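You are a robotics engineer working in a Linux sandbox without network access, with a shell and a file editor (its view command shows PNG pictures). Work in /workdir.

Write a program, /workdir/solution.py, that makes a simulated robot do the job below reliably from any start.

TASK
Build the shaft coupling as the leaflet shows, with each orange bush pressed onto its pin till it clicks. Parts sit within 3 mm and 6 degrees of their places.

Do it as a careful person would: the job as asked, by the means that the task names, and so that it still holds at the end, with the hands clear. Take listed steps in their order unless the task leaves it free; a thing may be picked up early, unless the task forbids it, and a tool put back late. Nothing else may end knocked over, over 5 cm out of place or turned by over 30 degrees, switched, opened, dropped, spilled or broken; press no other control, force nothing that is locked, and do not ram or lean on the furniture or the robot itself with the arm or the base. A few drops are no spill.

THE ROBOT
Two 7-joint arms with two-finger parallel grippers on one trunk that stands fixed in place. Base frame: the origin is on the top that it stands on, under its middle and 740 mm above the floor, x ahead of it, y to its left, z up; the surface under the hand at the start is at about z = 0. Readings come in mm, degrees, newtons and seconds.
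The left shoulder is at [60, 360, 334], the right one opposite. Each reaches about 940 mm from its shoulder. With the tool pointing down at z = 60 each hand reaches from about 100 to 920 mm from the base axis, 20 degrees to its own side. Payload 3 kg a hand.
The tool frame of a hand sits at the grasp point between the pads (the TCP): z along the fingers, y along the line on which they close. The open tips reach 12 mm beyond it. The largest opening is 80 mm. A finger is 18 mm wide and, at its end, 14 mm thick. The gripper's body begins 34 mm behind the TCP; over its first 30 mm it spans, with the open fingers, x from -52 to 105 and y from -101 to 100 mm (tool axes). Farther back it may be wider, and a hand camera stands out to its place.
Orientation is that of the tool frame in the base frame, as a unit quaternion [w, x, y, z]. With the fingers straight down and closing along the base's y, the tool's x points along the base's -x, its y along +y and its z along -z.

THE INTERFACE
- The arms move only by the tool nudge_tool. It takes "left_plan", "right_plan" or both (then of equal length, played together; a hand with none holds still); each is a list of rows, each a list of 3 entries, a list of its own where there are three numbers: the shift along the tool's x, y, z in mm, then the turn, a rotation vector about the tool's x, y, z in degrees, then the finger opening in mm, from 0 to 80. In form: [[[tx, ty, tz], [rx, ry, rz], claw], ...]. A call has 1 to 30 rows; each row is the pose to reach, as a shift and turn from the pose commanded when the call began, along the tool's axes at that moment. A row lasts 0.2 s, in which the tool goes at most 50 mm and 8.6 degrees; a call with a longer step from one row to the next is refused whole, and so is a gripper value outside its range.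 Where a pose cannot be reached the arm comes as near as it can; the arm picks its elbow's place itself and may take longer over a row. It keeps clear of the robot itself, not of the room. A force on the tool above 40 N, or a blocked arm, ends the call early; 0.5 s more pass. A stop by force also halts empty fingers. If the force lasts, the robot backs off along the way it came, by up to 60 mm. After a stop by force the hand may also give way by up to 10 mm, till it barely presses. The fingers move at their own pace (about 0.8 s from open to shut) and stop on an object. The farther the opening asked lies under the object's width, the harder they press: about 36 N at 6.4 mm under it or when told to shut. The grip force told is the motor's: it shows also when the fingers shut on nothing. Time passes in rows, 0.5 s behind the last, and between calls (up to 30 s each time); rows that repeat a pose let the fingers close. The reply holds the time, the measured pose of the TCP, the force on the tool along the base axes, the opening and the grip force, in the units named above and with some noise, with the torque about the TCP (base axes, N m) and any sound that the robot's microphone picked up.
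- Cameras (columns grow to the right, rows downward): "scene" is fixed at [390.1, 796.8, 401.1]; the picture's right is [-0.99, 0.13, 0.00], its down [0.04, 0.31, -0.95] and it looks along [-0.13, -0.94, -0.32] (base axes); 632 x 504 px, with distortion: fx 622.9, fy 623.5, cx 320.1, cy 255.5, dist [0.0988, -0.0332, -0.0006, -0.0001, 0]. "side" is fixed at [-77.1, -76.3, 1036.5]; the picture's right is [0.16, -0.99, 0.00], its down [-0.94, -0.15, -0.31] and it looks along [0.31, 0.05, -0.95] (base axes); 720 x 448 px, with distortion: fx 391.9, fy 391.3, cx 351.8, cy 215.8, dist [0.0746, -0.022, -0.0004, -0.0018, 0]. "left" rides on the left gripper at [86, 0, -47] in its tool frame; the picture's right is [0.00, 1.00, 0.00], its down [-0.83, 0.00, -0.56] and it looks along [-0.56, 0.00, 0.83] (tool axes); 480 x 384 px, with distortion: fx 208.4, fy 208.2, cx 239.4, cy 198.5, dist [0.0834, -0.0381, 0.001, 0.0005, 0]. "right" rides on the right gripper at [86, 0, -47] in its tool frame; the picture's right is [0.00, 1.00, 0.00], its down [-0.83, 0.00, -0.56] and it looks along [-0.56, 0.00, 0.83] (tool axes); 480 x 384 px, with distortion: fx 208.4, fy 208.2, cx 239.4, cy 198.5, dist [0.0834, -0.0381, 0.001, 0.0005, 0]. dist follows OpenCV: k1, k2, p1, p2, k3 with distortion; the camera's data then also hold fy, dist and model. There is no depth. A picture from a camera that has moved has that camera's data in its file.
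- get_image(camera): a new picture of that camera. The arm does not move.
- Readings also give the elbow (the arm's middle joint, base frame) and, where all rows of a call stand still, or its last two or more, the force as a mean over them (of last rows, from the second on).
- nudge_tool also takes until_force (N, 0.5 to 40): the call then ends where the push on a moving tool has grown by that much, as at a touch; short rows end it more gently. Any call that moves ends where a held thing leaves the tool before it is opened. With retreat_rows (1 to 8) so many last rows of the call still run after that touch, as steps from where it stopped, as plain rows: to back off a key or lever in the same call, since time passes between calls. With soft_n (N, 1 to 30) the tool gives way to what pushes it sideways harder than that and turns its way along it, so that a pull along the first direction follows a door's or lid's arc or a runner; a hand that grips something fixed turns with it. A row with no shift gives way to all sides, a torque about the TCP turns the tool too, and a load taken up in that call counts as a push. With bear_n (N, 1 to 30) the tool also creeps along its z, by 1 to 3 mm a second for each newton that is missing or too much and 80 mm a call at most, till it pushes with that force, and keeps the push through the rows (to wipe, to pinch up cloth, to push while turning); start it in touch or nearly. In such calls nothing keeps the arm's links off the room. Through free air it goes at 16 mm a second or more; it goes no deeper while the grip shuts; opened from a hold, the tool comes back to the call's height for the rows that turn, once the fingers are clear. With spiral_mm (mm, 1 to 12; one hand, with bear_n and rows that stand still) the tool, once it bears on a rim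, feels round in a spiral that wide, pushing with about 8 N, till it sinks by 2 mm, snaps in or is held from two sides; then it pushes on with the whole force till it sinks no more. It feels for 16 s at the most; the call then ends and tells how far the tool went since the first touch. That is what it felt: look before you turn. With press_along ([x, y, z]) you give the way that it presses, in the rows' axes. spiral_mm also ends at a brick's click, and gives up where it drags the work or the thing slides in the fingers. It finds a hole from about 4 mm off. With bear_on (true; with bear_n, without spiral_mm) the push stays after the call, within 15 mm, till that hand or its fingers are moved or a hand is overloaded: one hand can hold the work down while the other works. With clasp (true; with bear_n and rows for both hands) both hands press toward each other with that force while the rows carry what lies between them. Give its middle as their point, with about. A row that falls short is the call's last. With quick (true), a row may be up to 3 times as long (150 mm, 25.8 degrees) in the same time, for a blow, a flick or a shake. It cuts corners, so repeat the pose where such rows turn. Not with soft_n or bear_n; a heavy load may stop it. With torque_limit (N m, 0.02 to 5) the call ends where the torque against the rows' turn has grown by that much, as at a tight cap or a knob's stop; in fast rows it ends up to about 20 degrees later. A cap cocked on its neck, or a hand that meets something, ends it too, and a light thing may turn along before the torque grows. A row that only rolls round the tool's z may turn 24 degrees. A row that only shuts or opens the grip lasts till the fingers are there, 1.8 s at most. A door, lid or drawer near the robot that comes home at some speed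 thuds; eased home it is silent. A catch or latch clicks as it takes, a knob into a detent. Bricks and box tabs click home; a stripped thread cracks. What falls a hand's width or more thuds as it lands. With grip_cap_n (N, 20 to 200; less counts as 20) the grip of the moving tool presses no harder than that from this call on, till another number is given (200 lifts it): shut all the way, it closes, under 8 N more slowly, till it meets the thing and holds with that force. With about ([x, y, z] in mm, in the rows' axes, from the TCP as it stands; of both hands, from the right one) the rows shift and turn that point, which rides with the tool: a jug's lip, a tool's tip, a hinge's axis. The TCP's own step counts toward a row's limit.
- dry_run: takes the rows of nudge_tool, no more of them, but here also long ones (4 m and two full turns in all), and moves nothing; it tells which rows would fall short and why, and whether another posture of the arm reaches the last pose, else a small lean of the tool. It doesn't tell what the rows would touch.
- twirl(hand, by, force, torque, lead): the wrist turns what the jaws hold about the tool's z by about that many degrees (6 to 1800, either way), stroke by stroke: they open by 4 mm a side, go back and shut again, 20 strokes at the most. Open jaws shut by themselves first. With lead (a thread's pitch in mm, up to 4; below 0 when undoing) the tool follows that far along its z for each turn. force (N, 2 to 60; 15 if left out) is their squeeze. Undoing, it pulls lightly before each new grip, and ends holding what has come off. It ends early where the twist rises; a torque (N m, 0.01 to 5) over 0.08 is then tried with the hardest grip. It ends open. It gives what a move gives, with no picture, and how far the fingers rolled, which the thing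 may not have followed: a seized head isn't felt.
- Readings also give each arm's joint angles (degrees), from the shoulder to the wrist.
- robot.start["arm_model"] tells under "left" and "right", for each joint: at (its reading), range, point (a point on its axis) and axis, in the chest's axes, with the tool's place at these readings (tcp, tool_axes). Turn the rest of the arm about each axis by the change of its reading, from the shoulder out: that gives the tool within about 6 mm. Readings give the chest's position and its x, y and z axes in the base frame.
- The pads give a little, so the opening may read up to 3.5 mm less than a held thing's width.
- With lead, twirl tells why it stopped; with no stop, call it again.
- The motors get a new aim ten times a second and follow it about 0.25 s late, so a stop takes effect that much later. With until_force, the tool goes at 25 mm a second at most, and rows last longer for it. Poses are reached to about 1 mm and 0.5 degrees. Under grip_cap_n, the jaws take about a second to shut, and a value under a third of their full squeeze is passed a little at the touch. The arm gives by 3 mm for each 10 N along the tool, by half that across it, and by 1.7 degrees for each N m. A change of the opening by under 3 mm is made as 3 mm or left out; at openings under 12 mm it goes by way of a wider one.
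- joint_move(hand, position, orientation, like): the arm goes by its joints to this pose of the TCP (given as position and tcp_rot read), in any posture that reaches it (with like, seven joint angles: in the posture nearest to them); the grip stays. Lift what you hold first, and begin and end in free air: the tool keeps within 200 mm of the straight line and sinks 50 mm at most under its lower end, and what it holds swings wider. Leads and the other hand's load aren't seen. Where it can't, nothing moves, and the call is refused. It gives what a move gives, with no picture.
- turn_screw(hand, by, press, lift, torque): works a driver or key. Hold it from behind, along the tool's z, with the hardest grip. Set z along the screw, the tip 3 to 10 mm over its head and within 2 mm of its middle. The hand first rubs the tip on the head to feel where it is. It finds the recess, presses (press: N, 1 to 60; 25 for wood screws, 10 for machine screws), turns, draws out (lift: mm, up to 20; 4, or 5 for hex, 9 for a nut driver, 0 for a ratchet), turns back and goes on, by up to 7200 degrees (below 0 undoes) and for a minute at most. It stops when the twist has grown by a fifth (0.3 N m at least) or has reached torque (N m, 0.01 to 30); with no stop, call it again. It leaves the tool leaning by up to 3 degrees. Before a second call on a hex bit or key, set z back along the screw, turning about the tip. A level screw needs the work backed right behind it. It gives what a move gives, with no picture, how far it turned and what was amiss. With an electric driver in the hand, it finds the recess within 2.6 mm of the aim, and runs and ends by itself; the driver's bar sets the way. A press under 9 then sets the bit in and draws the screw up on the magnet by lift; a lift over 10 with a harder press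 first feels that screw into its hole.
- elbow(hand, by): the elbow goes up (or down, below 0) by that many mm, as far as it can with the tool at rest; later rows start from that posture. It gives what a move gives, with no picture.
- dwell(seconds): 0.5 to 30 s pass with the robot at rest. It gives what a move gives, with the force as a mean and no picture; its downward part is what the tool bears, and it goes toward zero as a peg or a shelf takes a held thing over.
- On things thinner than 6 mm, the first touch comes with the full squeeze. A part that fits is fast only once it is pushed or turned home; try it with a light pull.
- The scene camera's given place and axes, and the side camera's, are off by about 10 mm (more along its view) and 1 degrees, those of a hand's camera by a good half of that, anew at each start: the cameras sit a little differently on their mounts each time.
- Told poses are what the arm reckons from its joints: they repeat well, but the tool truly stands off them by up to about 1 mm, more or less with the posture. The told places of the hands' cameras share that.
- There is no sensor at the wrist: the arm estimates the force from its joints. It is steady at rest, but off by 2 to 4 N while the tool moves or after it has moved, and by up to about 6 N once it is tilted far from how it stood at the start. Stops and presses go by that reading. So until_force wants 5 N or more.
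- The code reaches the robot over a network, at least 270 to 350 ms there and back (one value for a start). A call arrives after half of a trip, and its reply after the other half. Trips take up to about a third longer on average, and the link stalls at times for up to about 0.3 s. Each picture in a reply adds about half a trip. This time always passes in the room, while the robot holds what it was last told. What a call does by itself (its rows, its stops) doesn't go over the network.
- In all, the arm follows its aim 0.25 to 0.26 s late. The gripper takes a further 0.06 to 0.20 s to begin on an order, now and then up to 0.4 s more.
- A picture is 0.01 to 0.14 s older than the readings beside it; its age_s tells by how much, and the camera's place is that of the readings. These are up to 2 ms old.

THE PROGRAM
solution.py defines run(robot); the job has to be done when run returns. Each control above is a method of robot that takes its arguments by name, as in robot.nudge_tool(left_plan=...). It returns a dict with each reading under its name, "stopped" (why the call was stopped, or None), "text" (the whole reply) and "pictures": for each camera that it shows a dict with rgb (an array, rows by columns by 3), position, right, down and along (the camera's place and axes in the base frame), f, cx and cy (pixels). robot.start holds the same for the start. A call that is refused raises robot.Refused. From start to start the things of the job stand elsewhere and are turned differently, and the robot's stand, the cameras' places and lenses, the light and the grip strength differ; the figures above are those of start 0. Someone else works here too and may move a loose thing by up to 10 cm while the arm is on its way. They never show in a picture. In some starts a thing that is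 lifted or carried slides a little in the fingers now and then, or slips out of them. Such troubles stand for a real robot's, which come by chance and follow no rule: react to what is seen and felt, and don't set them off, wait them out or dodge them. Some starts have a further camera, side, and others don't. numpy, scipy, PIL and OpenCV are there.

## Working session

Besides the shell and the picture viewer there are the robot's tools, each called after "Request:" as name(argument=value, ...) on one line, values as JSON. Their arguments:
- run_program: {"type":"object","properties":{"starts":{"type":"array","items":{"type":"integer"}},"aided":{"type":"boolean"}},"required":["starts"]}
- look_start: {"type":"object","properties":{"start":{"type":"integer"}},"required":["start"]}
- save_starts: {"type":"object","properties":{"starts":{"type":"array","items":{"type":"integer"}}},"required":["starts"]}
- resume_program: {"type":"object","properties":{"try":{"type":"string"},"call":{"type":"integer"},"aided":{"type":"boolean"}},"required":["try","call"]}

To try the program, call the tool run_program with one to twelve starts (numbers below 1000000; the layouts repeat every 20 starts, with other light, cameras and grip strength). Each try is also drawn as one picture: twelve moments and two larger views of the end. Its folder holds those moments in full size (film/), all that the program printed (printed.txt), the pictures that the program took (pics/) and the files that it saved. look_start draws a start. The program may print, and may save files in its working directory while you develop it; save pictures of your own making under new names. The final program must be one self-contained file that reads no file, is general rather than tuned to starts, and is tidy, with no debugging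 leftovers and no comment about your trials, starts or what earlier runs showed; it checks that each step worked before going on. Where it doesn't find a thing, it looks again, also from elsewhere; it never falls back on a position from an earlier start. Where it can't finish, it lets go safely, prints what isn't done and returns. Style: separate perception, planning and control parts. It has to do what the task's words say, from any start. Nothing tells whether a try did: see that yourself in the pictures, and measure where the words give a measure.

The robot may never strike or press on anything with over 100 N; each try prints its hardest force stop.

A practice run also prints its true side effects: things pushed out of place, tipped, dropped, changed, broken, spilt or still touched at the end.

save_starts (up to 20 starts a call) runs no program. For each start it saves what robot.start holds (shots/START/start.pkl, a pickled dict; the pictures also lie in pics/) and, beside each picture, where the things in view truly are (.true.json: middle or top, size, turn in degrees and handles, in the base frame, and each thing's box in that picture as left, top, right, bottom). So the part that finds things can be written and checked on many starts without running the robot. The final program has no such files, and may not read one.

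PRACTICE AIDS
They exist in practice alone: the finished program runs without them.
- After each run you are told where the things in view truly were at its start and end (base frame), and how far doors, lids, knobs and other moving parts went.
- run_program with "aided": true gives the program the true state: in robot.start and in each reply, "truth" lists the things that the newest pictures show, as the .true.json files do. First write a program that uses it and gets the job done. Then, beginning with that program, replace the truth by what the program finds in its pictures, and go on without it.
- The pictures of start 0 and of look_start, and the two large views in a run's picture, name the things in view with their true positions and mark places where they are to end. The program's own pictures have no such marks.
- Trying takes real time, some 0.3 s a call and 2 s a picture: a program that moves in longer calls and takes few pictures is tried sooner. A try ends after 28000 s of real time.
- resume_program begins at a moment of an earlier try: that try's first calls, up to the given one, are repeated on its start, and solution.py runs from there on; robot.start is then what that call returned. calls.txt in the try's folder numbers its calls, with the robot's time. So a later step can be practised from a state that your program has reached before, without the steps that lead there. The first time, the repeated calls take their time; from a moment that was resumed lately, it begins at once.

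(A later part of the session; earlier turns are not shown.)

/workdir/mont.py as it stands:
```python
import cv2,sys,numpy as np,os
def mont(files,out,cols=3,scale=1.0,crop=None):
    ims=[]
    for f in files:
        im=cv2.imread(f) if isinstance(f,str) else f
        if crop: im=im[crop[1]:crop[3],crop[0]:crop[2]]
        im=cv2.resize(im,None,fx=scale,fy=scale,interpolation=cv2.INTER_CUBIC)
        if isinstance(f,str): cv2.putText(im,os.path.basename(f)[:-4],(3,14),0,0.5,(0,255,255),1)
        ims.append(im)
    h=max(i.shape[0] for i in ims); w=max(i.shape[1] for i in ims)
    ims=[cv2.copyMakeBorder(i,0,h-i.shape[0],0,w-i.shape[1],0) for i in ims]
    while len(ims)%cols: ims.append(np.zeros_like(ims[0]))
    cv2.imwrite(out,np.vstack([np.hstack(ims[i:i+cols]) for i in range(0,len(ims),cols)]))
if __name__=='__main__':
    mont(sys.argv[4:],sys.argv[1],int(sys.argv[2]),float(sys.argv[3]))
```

View /workdir/v/a.png

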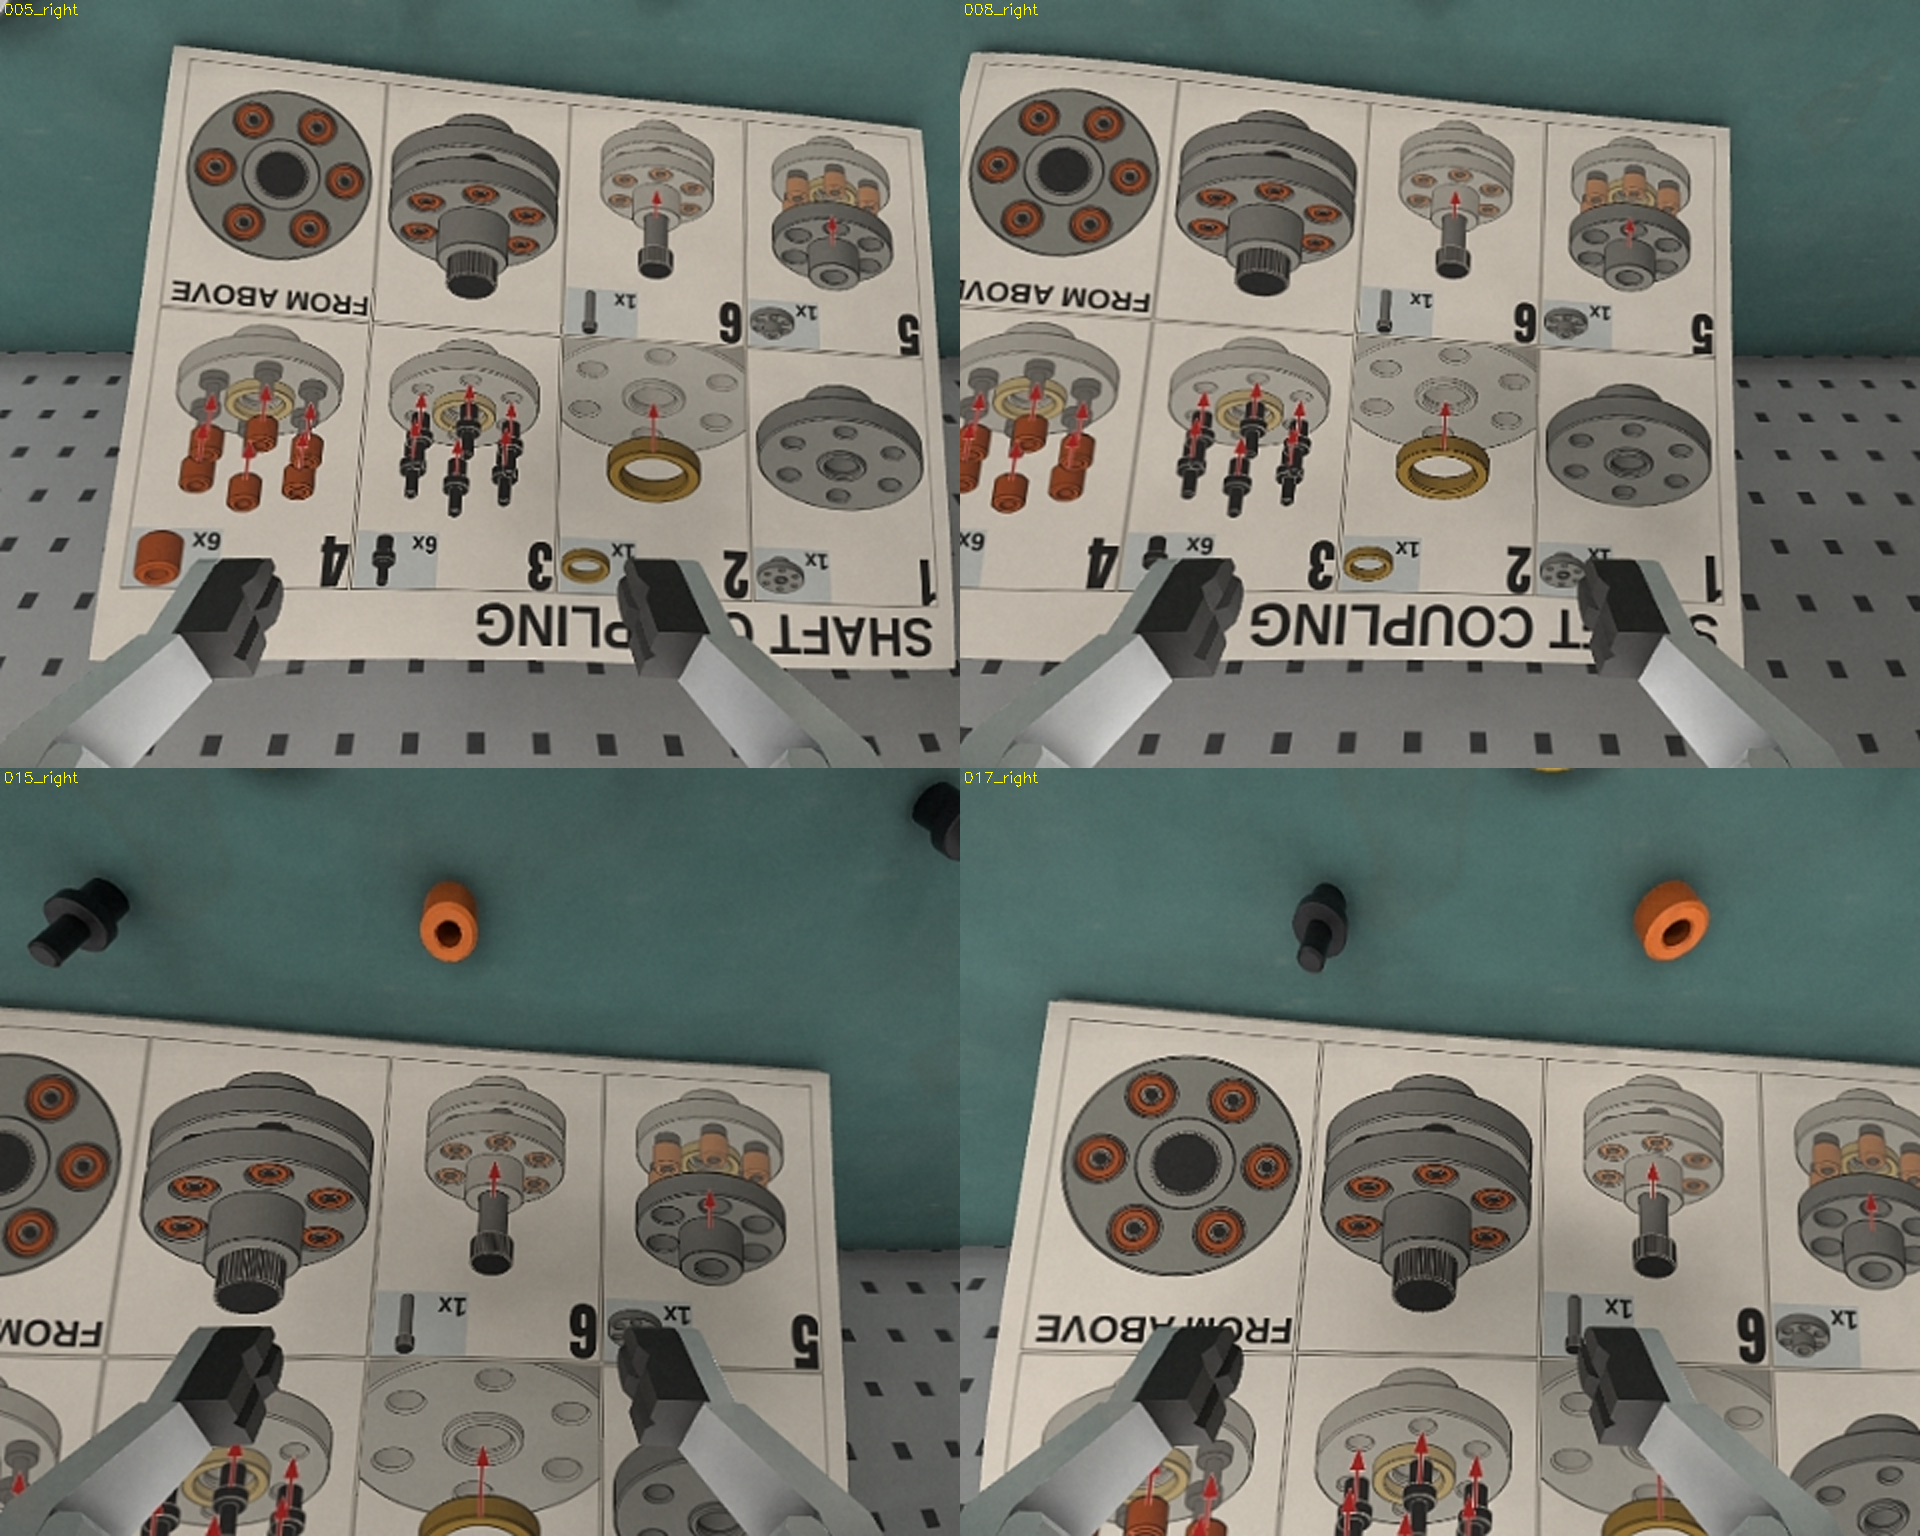

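View /workdir/v/b.png

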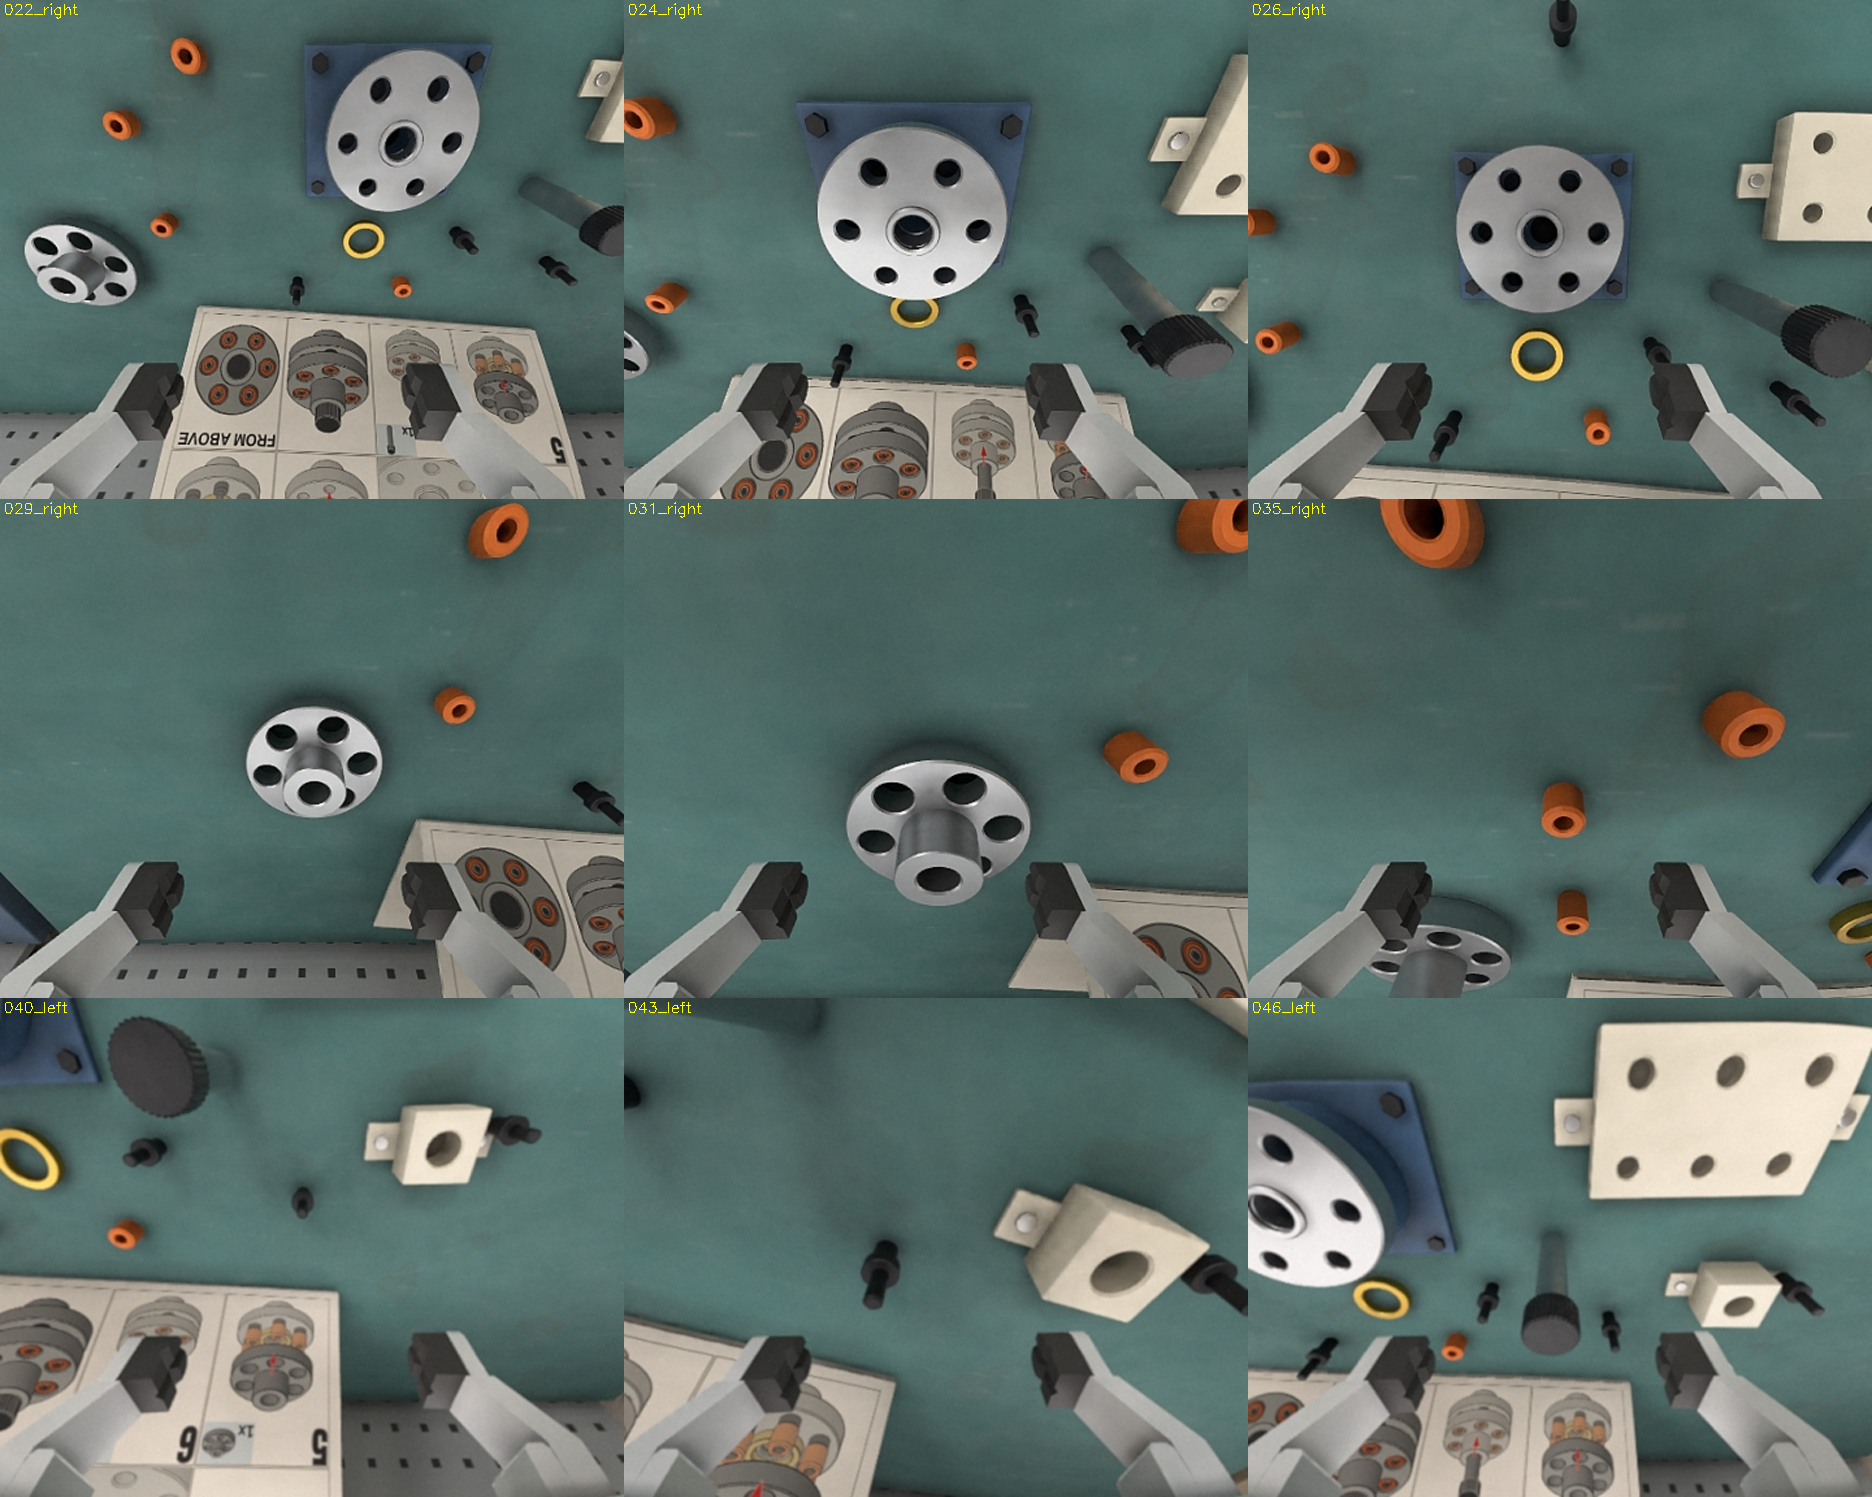

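```bash
cd /workdir; python3 - <<'E'
import pickle
L=pickle.load(open('runs/002_start0/log.pkl','rb'))
print(L[9]['truth'] if 'truth' in L[9] else None)
E
cat > lib0.py <<'E'
import numpy as np, time, pickle
from scipy.spatial.transform import Rotation as Rot
def q2R(q): return Rot.from_quat([q[1],q[2],q[3],q[0]]).as_matrix()
def R2q(R):
    q=Rot.from_matrix(R).as_quat(); return [float(q[3]),float(q[0]),float(q[1]),float(q[2])]
DOWN=np.diag([-1.,1.,-1.])
def ori(yaw=0,pitch=0,roll=0):
    return Rot.from_euler('z',yaw,degrees=True).as_matrix()@Rot.from_euler('y',-pitch,degrees=True).as_matrix()@Rot.from_euler('x',roll,degrees=True).as_matrix()@DOWN
LOG=[]
def extra(r):
    return [l for l in r['text'].split('\n') if not l.startswith(('time_s','left_','right_','chest','left joints','right joints'))]
class Arm:
    def __init__(s,robot,name):
        s.r=robot; s.n=name; s.w=float(min(80,robot.start[name+'_width'])); s.upd(robot.start)
    def upd(s,r):
        s.p=np.array(r[s.n+'_position'],float); s.R=q2R(r[s.n+'_tcp_rot']); s.last=r
    def go(s,p=None,R=None,w=None,step=45,astep=8,hold=0,**kw):
        p=s.p if p is None else np.array(p,float); R=s.R if R is None else R; w=s.w if w is None else w
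        d=s.R.T@(p-s.p); rv=Rot.from_matrix(s.R.T@R).as_rotvec(degrees=True)
        n=int(max(1,np.ceil(np.linalg.norm(d)/step),np.ceil(np.linalg.norm(rv)/astep)))
        rows=[[list(map(float,d*k/n)),list(map(float,rv*k/n)),float(w)] for k in range(1,n+1)]
        rows+=[rows[-1]]*hold
        r=s.r.nudge_tool(**{s.n+'_plan':rows},**kw)
        s.w=w; s.upd(r)
        print(s.n[0],'go',np.round(p,1),'->',r[s.n+'_position'],'F',r[s.n+'_wrist_force'],'w',r[s.n+'_width'],r[s.n+'_gripper_force'],'J',np.round(r[s.n+'_joint angles']).astype(int),'t',r['time_s'],r['stopped'] or '',extra(r))
        return r
    def shot(s,c=None,tag=''):
        c=c or s.n
        r=s.r.get_image(camera=c); LOG.append(dict(cam=c,tag=tag,pic=r['pictures'][c],state={k:v for k,v in s.last.items() if k!='pictures'},truth=r.get('truth')))
        return r
def save(): pickle.dump(LOG,open('log.pkl','wb'))
E
cat lib0.py > solution.py; cat >> solution.py <<'E'
def run(robot):
    L=Arm(robot,'left'); R=Arm(robot,'right')
    # gripper shape in the scene camera
    L.go([380,223,349]); L.go([360,480,200],ori(-8)); L.shot('scene','side')
    L.go([360,480,200],ori(82)); L.shot('scene','front')
    L.go([360,480,200],ori(82),w=20,hold=4); L.shot('scene','front20'); L.shot()
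    L.go([360,480,200],ori(82),w=0,hold=4); L.shot('scene','front0'); L.shot()
    L.go([360,480,200],ori(40),w=80,hold=4); L.shot('scene','obl')
    L.go([370,600,280],ori(40)); L.shot('scene','oblnear')
    L.go([370,600,280],ori(-8)); L.shot('scene','sidenear')
    L.go([370,600,280],ori(82)); L.shot('scene','frontnear')
    L.go([370,600,280],ori(82,0,0),w=0,hold=4); L.shot('scene','frontnear0')
    L.go([370,400,300],ori(0),w=80)
    R.go([400,-200,340],ori())
    R.go([277,-246,50]); R.go([277,-246,200]); R.go([277,-246,200]);R.go([277,-246,200])
    R.shot('scene')
    print(robot.dry_run(right_plan=[[[200,0,0],[0,0,0],80]])['text'])
    r=robot.dry_run(right_plan=[[[0,300,0],[0,0,0],80],[[170,300,0],[0,0,0],80],[[170,300,150],[0,0,0],80]]); print(r)
    save()
E
```

```text
[{'name': 'brass distance ring', 'centre': [381.0, -46.0, 4.0], 'size': [42.0, 42.0, 8.0], 'yaw': -140.0, 'tilt': 0, 'foot_top_z': [0.0, 8.0]}, {'name': 'drive pin', 'centre': [361.0, 282.0, 24.0], 'size': [17.0, 17.0, 40.0], 'yaw': -99.0, 'tilt': 0, 'foot_top_z': [4.0, 44.0]}, {'name': 'drive pin', 'centre': [408.0, 150.0, 20.0], 'size': [17.0, 17.0, 40.0], 'yaw': 140.0, 'tilt': 0, 'foot_top_z': [0.0, 40.0]}, {'name': 'drive pin', 'centre': [151.0, -27.0, 20.0], 'size': [17.0, 17.0, 40.0], 'yaw': -126.0, 'tilt': 0, 'foot_top_z': [0.0, 40.0]}, {'name': 'drive pin', 'centre': [437.0, -115.0, 20.0], 'size': [17.0, 17.0, 40.0], 'yaw': 49.0, 'tilt': 0, 'foot_top_z': [0.0, 40.0]}, {'name': 'drive pin', 'centre': [373.0, 46.0, 20.0], 'size': [17.0, 17.0, 40.0], 'yaw': -40.0, 'tilt': 0, 'foot_top_z': [0.0, 40.0]}, {'name': 'drive pin', 'centre': [173.0, 252.0, 20.0], 'size': [17.0, 17.0, 40.0], 'yaw': -96.0, 'tilt': 0, 'foot_top_z': [0.0, 40.0]}, {'name': 'upper coupling half', 'centre': [410.0, -331.0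, 22.0], 'size': [100.0, 100.0, 44.0], 'yaw': 99.0, 'tilt': 0, 'foot_top_z': [0.0, 44.0]}, {'name': 'line-up bar', 'centre': [328.0, 99.0, 47.0], 'size': [30.0, 30.0, 93.0], 'yaw': 53.0, 'tilt': 0, 'foot_top_z': [0.0, 93.0]}, {'name': 'orange bush', 'centre': [105.0, -228.0, 9.0], 'size': [19.0, 19.0, 18.0], 'yaw': -23.0, 'tilt': 0, 'foot_top_z': [0.0, 18.0]}, {'name': 'orange bush', 'centre': [363.0, -240.0, 9.0], 'size': [19.0, 19.0, 18.0], 'yaw': 167.0, 'tilt': 0, 'foot_top_z': [0.0, 18.0]}, {'name': 'orange bush', 'centre': [277.0, -246.0, 9.0], 'size': [19.0, 19.0, 18.0], 'yaw': -78.0, 'tilt': 0, 'foot_top_z': [0.0, 18.0]}, {'name': 'orange bush', 'centre': [440.0, 3.0, 9.0], 'size': [19.0, 19.0, 18.0], 'yaw': -106.0, 'tilt': 0, 'foot_top_z': [0.0, 18.0]}, {'name': 'orange bush', 'centre': [179.0, -278.0, 9.0], 'size': [19.0, 19.0, 18.0], 'yaw': -89.0, 'tilt': 0, 'foot_top_z': [0.0, 18.0]}, {'name': 'orange bush', 'centre': [234.0, -184.0, 9.0], 'size': [19.0, 19.0, 18.0], 'yaw': 179.0, 'tilt': 0, 'foot_top_z': [0.0, 18.0]}, {'name': 'lower coupling half', 'centre': [280.0, -40.0, 31.0], 'size': [100.0, 100.0, 45.0], 'yaw': -90.0, 'tilt': 0, 'foot_top_z': [8.0, 53.0]}]
```

Request:
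run_program(starts=[0], aided=true)

```text
start 0: the program ran to its end; ended at 41 s after 30 calls; force stops 0; side effects: none; picture: runs/003_start0/film.png
truly, at the start (base frame, mm): brass distance ring middle [381.0, -46.0, 4.0], turned -140.0 degrees; drive pin middle [361.0, 282.0, 24.0], turned -99.0 degrees; drive pin middle [408.0, 150.0, 20.0], turned 140.0 degrees; drive pin middle [151.0, -27.0, 20.0], turned -126.0 degrees; drive pin middle [437.0, -115.0, 20.0], turned 49.0 degrees; drive pin middle [373.0, 46.0, 20.0], turned -40.0 degrees; drive pin middle [173.0, 252.0, 20.0], turned -96.0 degrees; upper coupling half middle [410.0, -331.0, 22.0], turned 99.0 degrees; line-up bar middle [328.0, 99.0, 47.0], turned 53.0 degrees; orange bush middle [105.0, -228.0, 9.0], turned -23.0 degrees; orange bush middle [363.0, -240.0, 9.0], turned 167.0 degrees; orange bush middle [277.0, -246.0, 9.0], turned -78.0 degrees; orange bush middle [440.0, 3.0, 9.0], turned -106.0 degrees; orange bush middle [179.0, -278.0, 9.0], turned -89.0 degrees; orange bush middle [234.0, -184.0, 9.0], turned 179.0 degrees; leaflet middle [589.0, -35.0, 133.0], turned -95.0 degrees
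truly, at the end (base frame, mm): brass distance ring middle [381.0, -46.0, 4.0], turned -140.0 degrees; drive pin middle [361.0, 282.0, 24.0], turned -99.0 degrees; drive pin middle [408.0, 150.0, 20.0], turned 140.0 degrees; drive pin middle [151.0, -27.0, 20.0], turned -126.0 degrees; drive pin middle [437.0, -115.0, 20.0], turned 49.0 degrees; drive pin middle [373.0, 46.0, 20.0], turned -40.0 degrees; drive pin middle [173.0, 252.0, 20.0], turned -96.0 degrees; upper coupling half middle [410.0, -331.0, 22.0], turned 99.0 degrees; line-up bar middle [328.0, 99.0, 47.0], turned 53.0 degrees; orange bush middle [105.0, -228.0, 9.0], turned -23.0 degrees; orange bush middle [363.0, -240.0, 9.0], turned 167.0 degrees; orange bush middle [277.0, -246.0, 9.0], turned -78.0 degrees; orange bush middle [440.0, 3.0, 9.0], turned -106.0 degrees; orange bush middle [179.0, -278.0, 9.0], turned -89.0 degrees; orange bush middle [234.0, -184.0, 9.0], turned 179.0 degrees; lower coupling half middle [280.0, -40.0, 31.0], turned -90.0 degrees
obot's body; short by 82.0 mm and 0.0 degrees; another posture of the arm reaches the last pose)", 'right hand would fall short': "row 2, 3 (row 2: the arm would meet the robot's body; short by 82.0 mm and 0.0 degrees; another posture of the arm reaches the last pose)", 'truth': [{'name': 'brass distance ring', 'centre': [381.0, -46.0, 4.0], 'size': [42.0, 42.0, 8.0], 'yaw': -140.0, 'tilt': 0, 'foot_top_z': [0.0, 8.0]}, {'name': 'drive pin', 'centre': [361.0, 282.0, 24.0], 'size': [17.0, 17.0, 40.0], 'yaw': -99.0, 'tilt': 0, 'foot_top_z': [4.0, 44.0]}, {'name': 'drive pin', 'centre': [408.0, 150.0, 20.0], 'size': [17.0, 17.0, 40.0], 'yaw': 140.0, 'tilt': 0, 'foot_top_z': [0.0, 40.0]}, {'name': 'drive pin', 'centre': [151.0, -27.0, 20.0], 'size':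 [17.0, 17.0, 40.0], 'yaw': -126.0, 'tilt': 0, 'foot_top_z': [0.0, 40.0]}, {'name': 'drive pin', 'centre': [437.0, -115.0, 20.0], 'size': [17.0, 17.0, 40.0], 'yaw': 49.0, 'tilt': 0, 'foot_top_z': [0.0, 40.0]}, {'name': 'drive pin', 'centre': [373.0, 46.0, 20.0], 'size': [17.0, 17.0, 40.0], 'yaw': -40.0, 'tilt': 0, 'foot_top_z': [0.0, 40.0]}, {'name': 'drive pin', 'centre': [173.0, 252.0, 20.0], 'size': [17.0, 17.0, 40.0], 'yaw': -96.0, 'tilt': 0, 'foot_top_z': [0.0, 40.0]}, {'name': 'upper coupling half', 'centre': [410.0, -331.0, 22.0], 'size': [100.0, 100.0, 44.0], 'yaw': 99.0, 'tilt': 0, 'foot_top_z': [0.0, 44.0]}, {'name': 'line-up bar', 'centre': [328.0, 99.0, 47.0], 'size': [30.0, 30.0, 93.0], 'yaw': 53.0, 'tilt': 0, 'foot_top_z': [0.0, 93.0]}, {'name': 'orange bush', 'centre': [105.0, -228.0, 9.0], 'size': [19.0, 19.0, 18.0], 'yaw': -23.0, 'tilt': 0, 'foot_top_z': [0.0, 18.0]}, {'name': 'orange bush', 'centre': [363.0, -240.0, 9.0], 'size': [19.0, 19.0, 18.0], 'yaw': 167.0, 'tilt': 0, 'foot_top_z': [0.0, 18.0]}, {'name': 'orange bush', 'centre': [277.0, -246.0, 9.0], 'size': [19.0, 19.0, 18.0], 'yaw': -78.0, 'tilt': 0, 'foot_top_z': [0.0, 18.0]}, {'name': 'orange bush', 'centre': [440.0, 3.0, 9.0], 'size': [19.0, 19.0, 18.0], 'yaw': -106.0, 'tilt': 0, 'foot_top_z': [0.0, 18.0]}, {'name': 'orange bush', 'centre': [179.0, -278.0, 9.0], 'size': [19.0, 19.0, 18.0], 'yaw': -89.0, 'tilt': 0, 'foot_top_z': [0.0, 18.0]}, {'name': 'orange bush', 'centre': [234.0, -184.0, 9.0], 'size': [19.0, 19.0, 18.0], 'yaw': 179.0, 'tilt': 0, 'foot_top_z': [0.0, 18.0]}, {'name': 'lower coupling half', 'centre': [280.0, -40.0, 31.0], 'size': [100.0, 100.0, 45.0], 'yaw': -90.0, 'tilt': 0, 'foot_top_z': [8.0, 53.0]}], 'pictures': {}}
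```

```bash
cd /workdir; cut -c1-420 runs/003_start0/printed.txt | tail -22; python3 - <<'E'
import pickle,cv2,numpy as np
from mont import mont
L=pickle.load(open('runs/003_start0/log.pkl','rb'))
ims=[]
for l in L:
    if l['cam']=='scene':
        im=l['pic']['rgb'][:,:,::-1].copy(); cv2.putText(im,l['tag'],(5,20),0,0.7,(0,0,255),2); ims.append(im)
mont([ims[i] for i in (0,1,3,4,5,6,7,8,9)],'v/a.png',3,1.0)
E
```

```text
l go [380. 223. 349.] -> [379.9, 223.3, 348.7] F [1.9, -0.8, 0.4] w 80.0 0.0 J [ 13 -38   9 151   6  66  18] t 1.5  []
l go [360. 480. 200.] -> [359.1, 479.5, 200.2] F [-1.3, -1.7, 0.8] w 80.0 0.1 J [ -6 -28 -19 168 -14  41 -20] t 3.7  []
l go [360. 480. 200.] -> [360.7, 479.7, 200.2] F [0.1, -1.1, 1.4] w 80.0 0.0 J [-22 -27   1 168   0  39  61] t 7.5  []
l go [360. 480. 200.] -> [359.5, 480.4, 200.2] F [0.5, -0.5, -0.3] w 20.1 0.0 J [-22 -28   0 168   0  39  60] t 9.8  []
l go [360. 480. 200.] -> [359.8, 480.0, 200.2] F [2.2, -0.5, -0.4] w 0.0 27.1 J [-22 -27   0 168   0  39  59] t 12.6  []
l go [360. 480. 200.] -> [360.0, 479.5, 200.1] F [0.8, -0.2, -0.2] w 80.0 0.1 J [-15 -27  -8 168  -6  39  23] t 16.4  []
l go [370. 600. 280.] -> [369.9, 601.2, 280.5] F [-0.2, -0.7, -1.0] w 80.0 0.0 J [-21 -24 -17 151  -8  53   9] t 18.5  []
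l go [370. 600. 280.] -> [370.7, 598.9, 279.4] F [0.5, -1.3, 0.3] w 80.0 0.1 J [-13 -26 -25 151 -13  53 -35] t 21.0  []
l go [370. 600. 280.] -> [369.6, 600.4, 279.9] F [-0.4, -0.5, 0.5] w 80.0 0.0 J [-28 -24  -9 151  -5  52  48] t 24.6  []
l go [370. 600. 280.] -> [370.2, 600.2, 279.7] F [-0.1, -1.1, 0.2] w 0.0 26.1 J [-28 -24  -9 151  -5  52  48] t 26.9  []
l go [370. 400. 300.] -> [369.8, 399.7, 300.4] F [1.8, 0.0, 1.3] w 80.0 0.0 J [  1 -42  -8 161  -6  61  -3] t 30.4  []
r go [ 400. -200.  340.] -> [399.3, -200.0, 339.6] F [-0.8, -0.9, 0.2] w 80.0 0.0 J [ 12 -32  12 148   7  63  19] t 32.1  []
r go [ 277. -246.   50.] -> [276.8, -245.0, 50.4] F [2.5, -0.3, 0.4] w 80.0 0.0 J [-56 -22 111 171  88  20 -32] t 35.4  []
r go [ 277. -246.  200.] -> [277.0, -245.4, 69.1] F [1.0, -1.0, -1.5] w 80.0 0.0 J [-38 -31  95 174  85  31 -26] t 36.7  ['right hand out of reach, approached as far as the arm can: row 1 (row 1: joint 4 at its end (1 is at the shoulder); short by 19.0 mm and 0.0 degrees)']
r go [ 277. -246.  200.] -> [277.8, -244.5, 72.7] F [0.2, 2.1, -2.6] w 80.0 0.1 J [-35 -47  96 174  90  47 -26] t 38.2  ['right hand out of reach, approached as far as the arm can: row 1 (row 1: joint 4 at its end (1 is at the shoulder); short by 40.0 mm and 0.0 degrees)']
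r go [ 277. -246.  200.] -> [278.9, -244.4, 75.0] F [-0.9, 1.5, -0.9] w 80.0 0.1 J [-34 -50  96 174  90  49 -26] t 39.2  ['right hand out of reach, approached as far as the arm can: row 1 (row 1: joint 4 at its end (1 is at the shoulder); short by 40.0 mm and 0.0 degrees)']
right hand would fall short: row 1 (row 1: joint 4 at its end (1 is at the shoulder); short by 199.0 mm and 0.0 degrees; no clear posture reaches the last pose from here)
{'stopped': None, 'text': "right hand would fall short: row 2, 3 (row 2: the arm would meet the robot's body; short by 82.0 mm and 0.0 degrees; another posture of the arm reaches the last pose)", 'right hand would fall short': "row 2, 3 (row 2: the arm would meet the robot's body; short by 82.0 mm and 0.0 degrees; another posture of the arm reaches the last pose)", 'truth': [{'name': 'brass distance ring', 'centre': 
```

View /workdir/v/a.png

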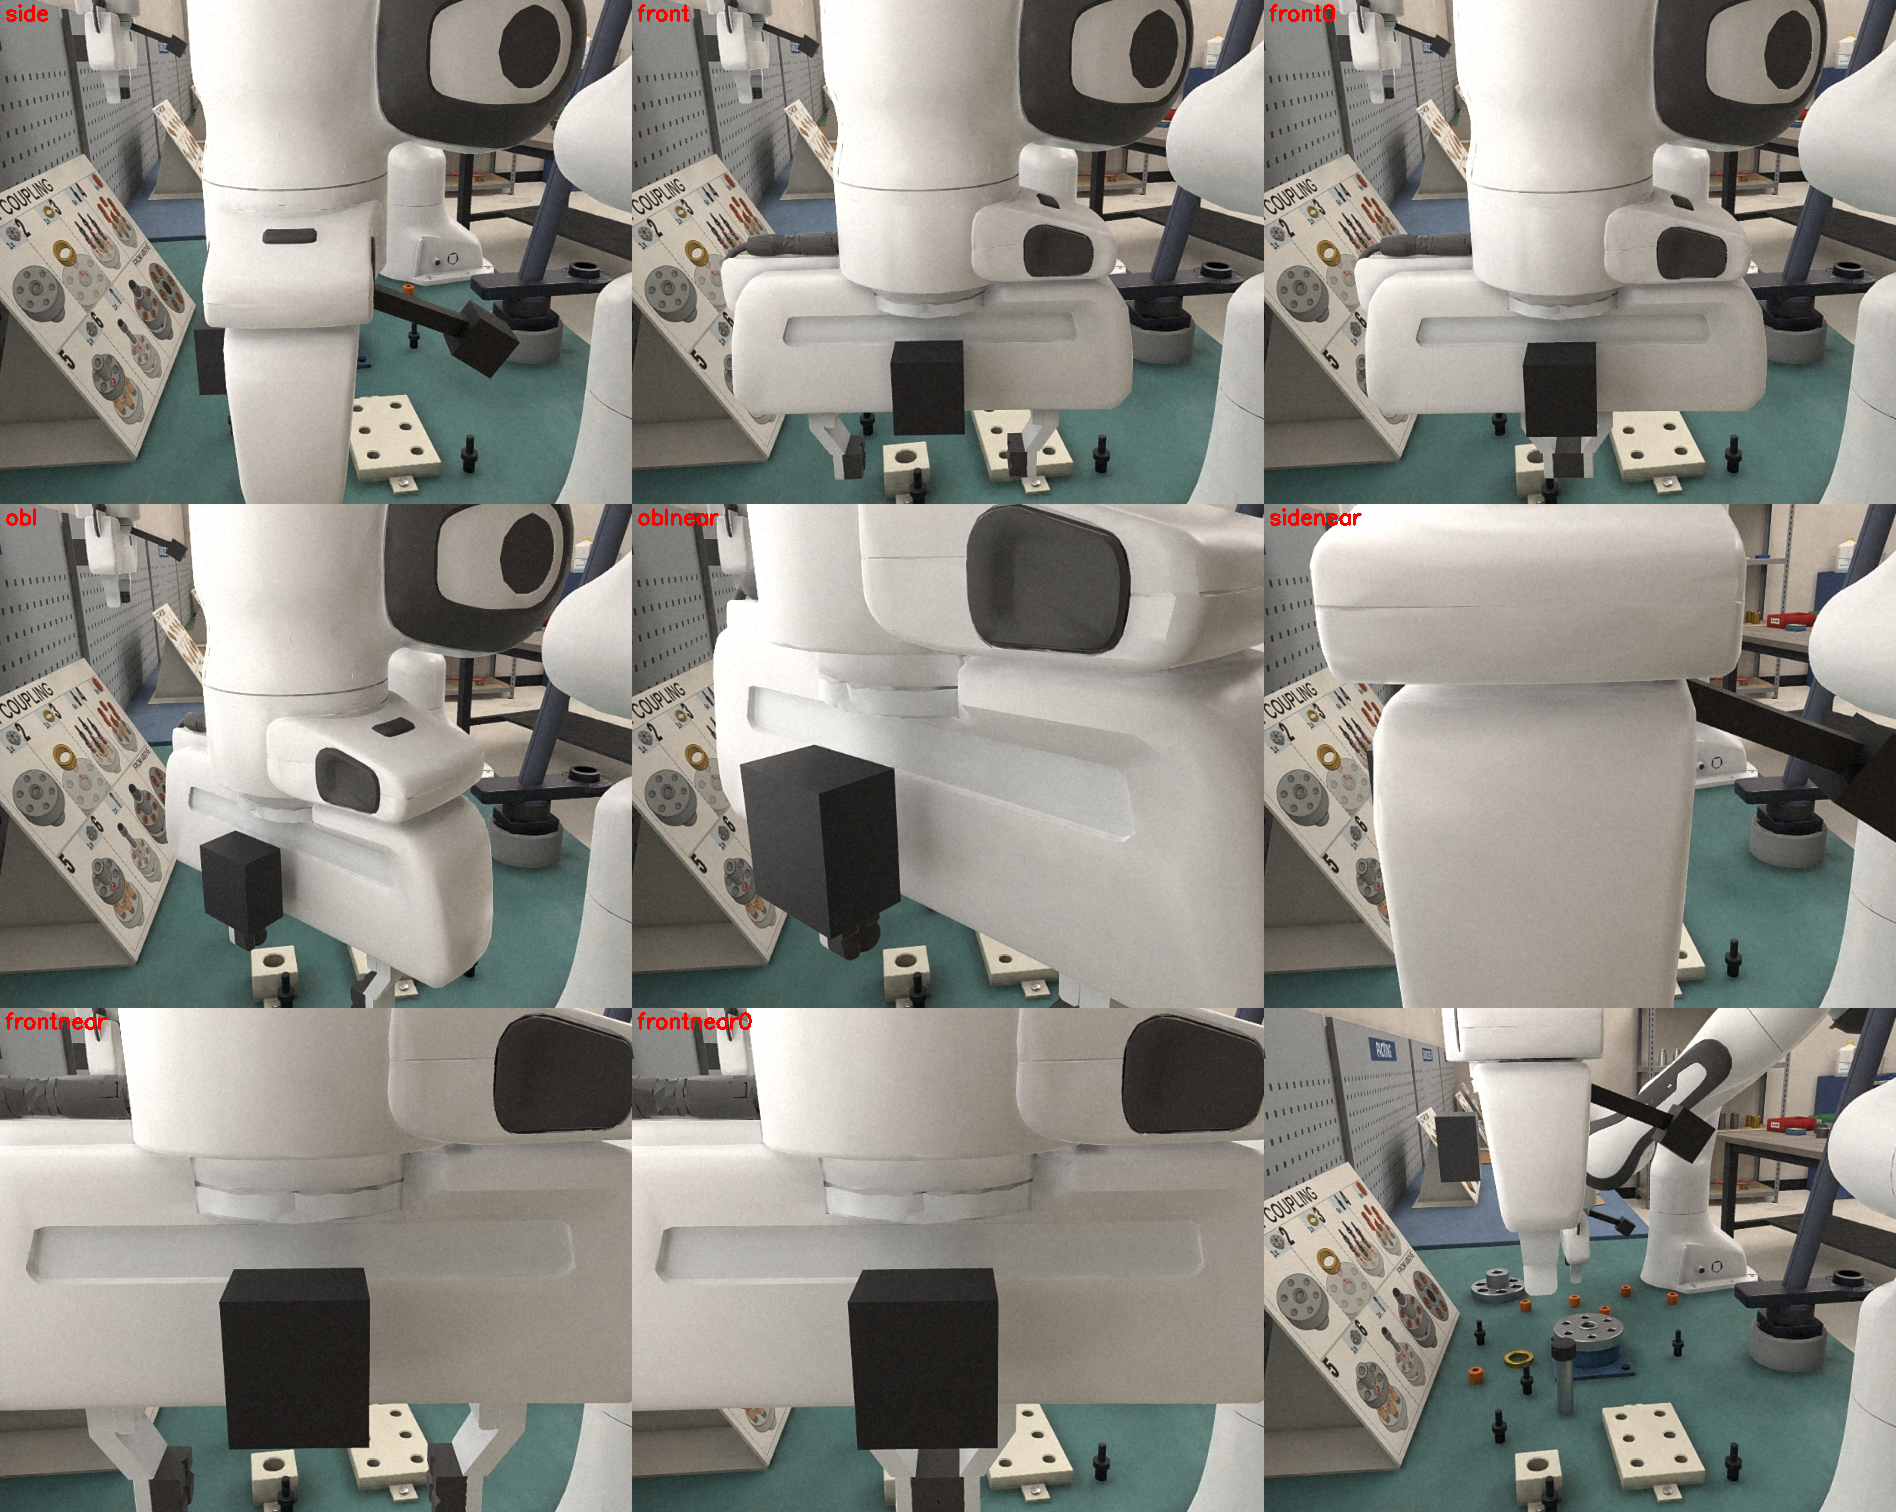

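```bash
cd /workdir; python3 - <<'E'
import pickle,numpy as np
from scipy.spatial.transform import Rotation as Rot
np.set_printoptions(precision=2,suppress=True,linewidth=200)
def fk(m,q):
    R=np.eye(3);t=np.zeros(3)
    for a,p,ax,qq in zip(m['at'],m['point'],m['axis'],q):
        ax=np.array(ax)/np.linalg.norm(ax);p=np.array(p)
        r=Rot.from_rotvec(ax*np.radians(qq-a)).as_matrix()
        t=t+R@(p-r@p);R=R@r
    return R@m['tcp']+t,R@np.array(m['tool_axes']).T
for s in range(20):
    S=pickle.load(open(f'shots/{s}/start.pkl','rb'))
    m=S['arm_model']
    print(s,S['chest position'],m['left']['point'][0],m['right']['point'][0],S['left_position'],S['right_position'],fk(m['left'],[0]*7)[0],fk(m['right'],[0]*7)[0],[round(S['pictures'][c]['f']) for c in ('left','right')],S['pictures']['left']['rgb'].shape)
S=pickle.load(open(f'shots/0/start.pkl','rb'))
print(fk(S['arm_model']['left'],[0]*7)[1],fk(S['arm_model']['right'],[0]*7)[1])
for l in pickle.load(open('runs/003_start0/log.pkl','rb')):
    st=l['state']
    for h in ('left','right'):
        print(h,fk(S['arm_model'][h],st[h+'_joint angles'])[0]+[0,0,334]-st[h+'_position'],end=' ')
    print()
for s in range(0,20,4):
    S=pickle.load(open(f'shots/{s}/start.pkl','rb'))
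    for h in ('left','right'):
        p=S['pictures'][h]; q=S[h+'_tcp_rot']; R=Rot.from_quat([*q[1:],q[0]]).as_matrix()
        print(s,h,R.T@(p['position']-S[h+'_position']),R.T@p['along'],p['f'],p['cx'],p['cy'],p['dist'])
E
```

```text
0 [-0.1, 0.0, 333.9] [60.0, 360.0, 0.0] [60.0, -360.0, 0.0] [521.6, 223.1, 349.2] [561.9, -256.8, 354.7] [-28.12 360.   907.13] [ -27.97 -360.01  907.13] [208, 208] (384, 480, 3)
1 [-0.1, -0.0, 333.9] [60.0, 360.0, 0.0] [60.0, -360.0, 0.0] [542.0, 328.5, 315.8] [567.8, -171.9, 342.6] [-28.13 360.01 907.08] [ -27.97 -359.92  906.99] [208, 208] (384, 480, 3)
2 [-0.0, -0.1, 334.0] [60.0, 360.0, 0.0] [60.0, -360.0, 0.0] [519.5, 209.2, 282.8] [569.0, -290.8, 300.8] [-27.74 359.89 907.04] [ -28.03 -359.99  907.14] [208, 208] (384, 480, 3)
3 [-0.0, -0.1, 333.9] [60.0, 360.0, 0.0] [60.0, -360.0, 0.0] [470.4, 282.9, 321.5] [563.4, -145.6, 361.7] [-27.88 360.01 907.04] [ -28.09 -360.01  907.  ] [208, 208] (384, 480, 3)
4 [-0.2, -0.1, 333.9] [60.0, 360.0, 0.0] [60.0, -360.0, 0.0] [590.8, 246.9, 331.3] [459.3, -241.8, 358.7] [-27.89 360.06 906.91] [ -28.07 -360.03  907.12] [208, 208] (384, 480, 3)
5 [0.0, 0.1, 334.1] [60.0, 360.0, 0.0] [60.0, -360.0, 0.0] [537.3, 270.9, 319.0] [472.4, -212.0, 314.8] [-28.05 360.   907.04] [ -28.01 -360.    906.99] [208, 208] (384, 480, 3)
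6 [0.0, 0.1, 334.0] [60.0, 360.0, 0.0] [60.0, -360.0, 0.0] [519.6, 314.7, 370.4] [617.6, -142.3, 360.3] [-27.87 360.03 906.98] [ -28.06 -359.95  907.04] [208, 208] (384, 480, 3)
7 [-0.1, -0.1, 334.0] [60.0, 360.0, 0.0] [60.0, -360.0, 0.0] [528.3, 376.1, 281.3] [495.9, -156.2, 330.3] [-28.01 360.01 906.99] [ -27.97 -359.96  906.98] [208, 208] (384, 480, 3)
8 [0.2, 0.1, 333.9] [60.0, 360.0, 0.0] [60.0, -360.0, 0.0] [543.3, 203.2, 268.4] [529.8, -213.9, 277.9] [-27.92 360.08 906.92] [ -27.94 -360.09  907.1 ] [208, 208] (384, 480, 3)
9 [0.1, 0.1, 333.9] [60.0, 360.0, 0.0] [60.0, -360.0, 0.0] [500.5, 272.6, 290.4] [485.9, -199.0, 298.8] [-27.89 360.   907.08] [ -28.   -359.96  906.98] [208, 208] (384, 480, 3)
10 [-0.0, 0.1, 333.9] [60.0, 360.0, 0.0] [60.0, -360.0, 0.0] [574.1, 76.7, 292.5] [470.6, -302.9, 289.4] [-28.02 360.   907.  ] [ -27.87 -359.98  906.94] [208, 208] (384, 480, 3)
11 [0.0, 0.2, 334.0] [60.0, 360.0, 0.0] [60.0, -360.0, 0.0] [535.3, 245.1, 359.4] [548.1, -274.3, 323.6] [-28.   359.97 907.01] [ -28.13 -360.03  907.05] [208, 208] (384, 480, 3)
12 [-0.1, -0.1, 334.0] [60.0, 360.0, 0.0] [60.0, -360.0, 0.0] [557.4, 52.1, 301.6] [453.2, -487.0, 312.3] [-27.89 359.98 907.09] [ -28.   -360.05  907.01] [208, 208] (384, 480, 3)
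13 [0.1, 0.1, 334.0] [60.0, 360.0, 0.0] [60.0, -360.0, 0.0] [598.8, 321.7, 366.6] [491.2, -193.9, 269.7] [-28.13 359.96 907.06] [ -28.02 -359.99  906.96] [208, 208] (384, 480, 3)
14 [0.0, -0.0, 334.1] [60.0, 360.0, 0.0] [60.0, -360.0, 0.0] [568.2, 289.9, 310.0] [500.6, -247.3, 368.6] [-27.96 360.02 907.11] [ -28.03 -360.01  906.92] [208, 208] (384, 480, 3)
15 [0.2, 0.0, 334.3] [60.0, 360.0, 0.0] [60.0, -360.0, 0.0] [417.2, 561.6, 370.3] [569.5, 73.9, 350.8] [-28.05 360.02 907.08] [ -27.98 -360.01  907.19] [208, 208] (384, 480, 3)
16 [0.2, 0.0, 334.0] [60.0, 360.0, 0.0] [60.0, -360.0, 0.0] [516.8, 429.1, 311.1] [522.7, -33.4, 334.1] [-27.89 359.99 907.03] [ -27.97 -360.01  907.02] [208, 208] (384, 480, 3)
17 [-0.1, 0.1, 334.0] [60.0, 360.0, 0.0] [60.0, -360.0, 0.0] [490.4, 412.5, 354.3] [572.2, -24.7, 279.7] [-28.01 360.05 907.14] [ -27.88 -360.04  907.09] [208, 208] (384, 480, 3)
18 [-0.3, -0.1, 333.9] [60.0, 360.0, 0.0] [60.0, -360.0, 0.0] [606.9, 268.5, 275.8] [641.9, -239.2, 338.7] [-28.07 359.91 906.98] [ -28.01 -359.96  906.99] [208, 208] (384, 480, 3)
19 [0.1, -0.0, 334.0] [60.0, 360.0, 0.0] [60.0, -360.0, 0.0] [547.9, 57.3, 298.7] [470.3, -435.9, 293.5] [-28.   360.02 906.92] [ -28.14 -360.03  907.03] [208, 208] (384, 480, 3)
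[[ 1. -0. -0.]
 [ 0.  1. -0.]
 [ 0.  0.  1.]] [[ 1. -0. -0.]
 [ 0.  1. -0.]
 [ 0.  0.  1.]]
left [0.42 0.5  0.57] right [-0.21  0.96  0.16] 
left [ 0.29 -0.08  0.28] right [-0.01  1.01  0.03] 
left [ 0.03 -0.36 -0.13] right [-0.01  1.11  0.03] 
left [ 0.03 -0.36 -0.13] right [-0.01  1.11  0.03] 
left [ 0.06 -0.46 -0.17] right [-0.01  1.01  0.03] 
left [ 0.06 -0.46 -0.17] right [-0.01  1.01  0.03] 
left [-0.42  0.26 -0.66] right [-0.01  1.01  0.03] 
left [-0.65 -0.13 -0.73] right [-0.01  1.01  0.03] 
left [0.43 0.16 0.39] right [-0.01  1.01  0.03] 
left [0.21 0.08 0.18] right [-0.01  1.01  0.03] 
left [-0.05 -0.31 -0.3 ] right [-0.11  1.01  0.03] 
left [-0.38 -0.02 -0.35] right [0.27 0.11 0.  ] 
0 left [ 86.    0.2 -47.8] [-0.56  0.    0.83] 208.4 239.4 198.5 [ 0.08 -0.04  0.    0.    0.  ]
0 right [ 85.99   0.87 -47.43] [-0.56 -0.    0.83] 208.4 239.4 198.5 [ 0.08 -0.04  0.    0.    0.  ]
4 left [ 86.2   -0.37 -47.9 ] [-0.56  0.    0.83] 208.4 239.4 198.5 [ 0.08 -0.04  0.    0.    0.  ]
4 right [ 85.5  -0.7 -47.4] [-0.56  0.    0.83] 208.4 239.4 198.5 [ 0.08 -0.04  0.    0.    0.  ]
8 left [ 85.2  -0.3 -48. ] [-0.56 -0.    0.83] 208.4 239.4 198.5 [ 0.08 -0.04  0.    0.    0.  ]
8 right [ 85.5    0.58 -47.4 ] [-0.56 -0.    0.83] 208.4 239.4 198.5 [ 0.08 -0.04  0.    0.    0.  ]
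12 left [ 85.6  -0.4 -47.6] [-0.56  0.    0.83] 208.4 239.4 198.5 [ 0.08 -0.04  0.    0.    0.  ]
12 right [ 85.41   0.31 -47.37] [-0.56  0.    0.83] 208.4 239.4 198.5 [ 0.08 -0.04  0.    0.    0.  ]
16 left [ 86.    0.  -47.7] [-0.56 -0.    0.83] 208.4 239.4 198.5 [ 0.08 -0.04  0.    0.    0.  ]
16 right [ 86.3  -0.5 -47.3] [-0.56 -0.    0.83] 208.4 239.4 198.5 [ 0.08 -0.04  0.    0.    0.  ]
```

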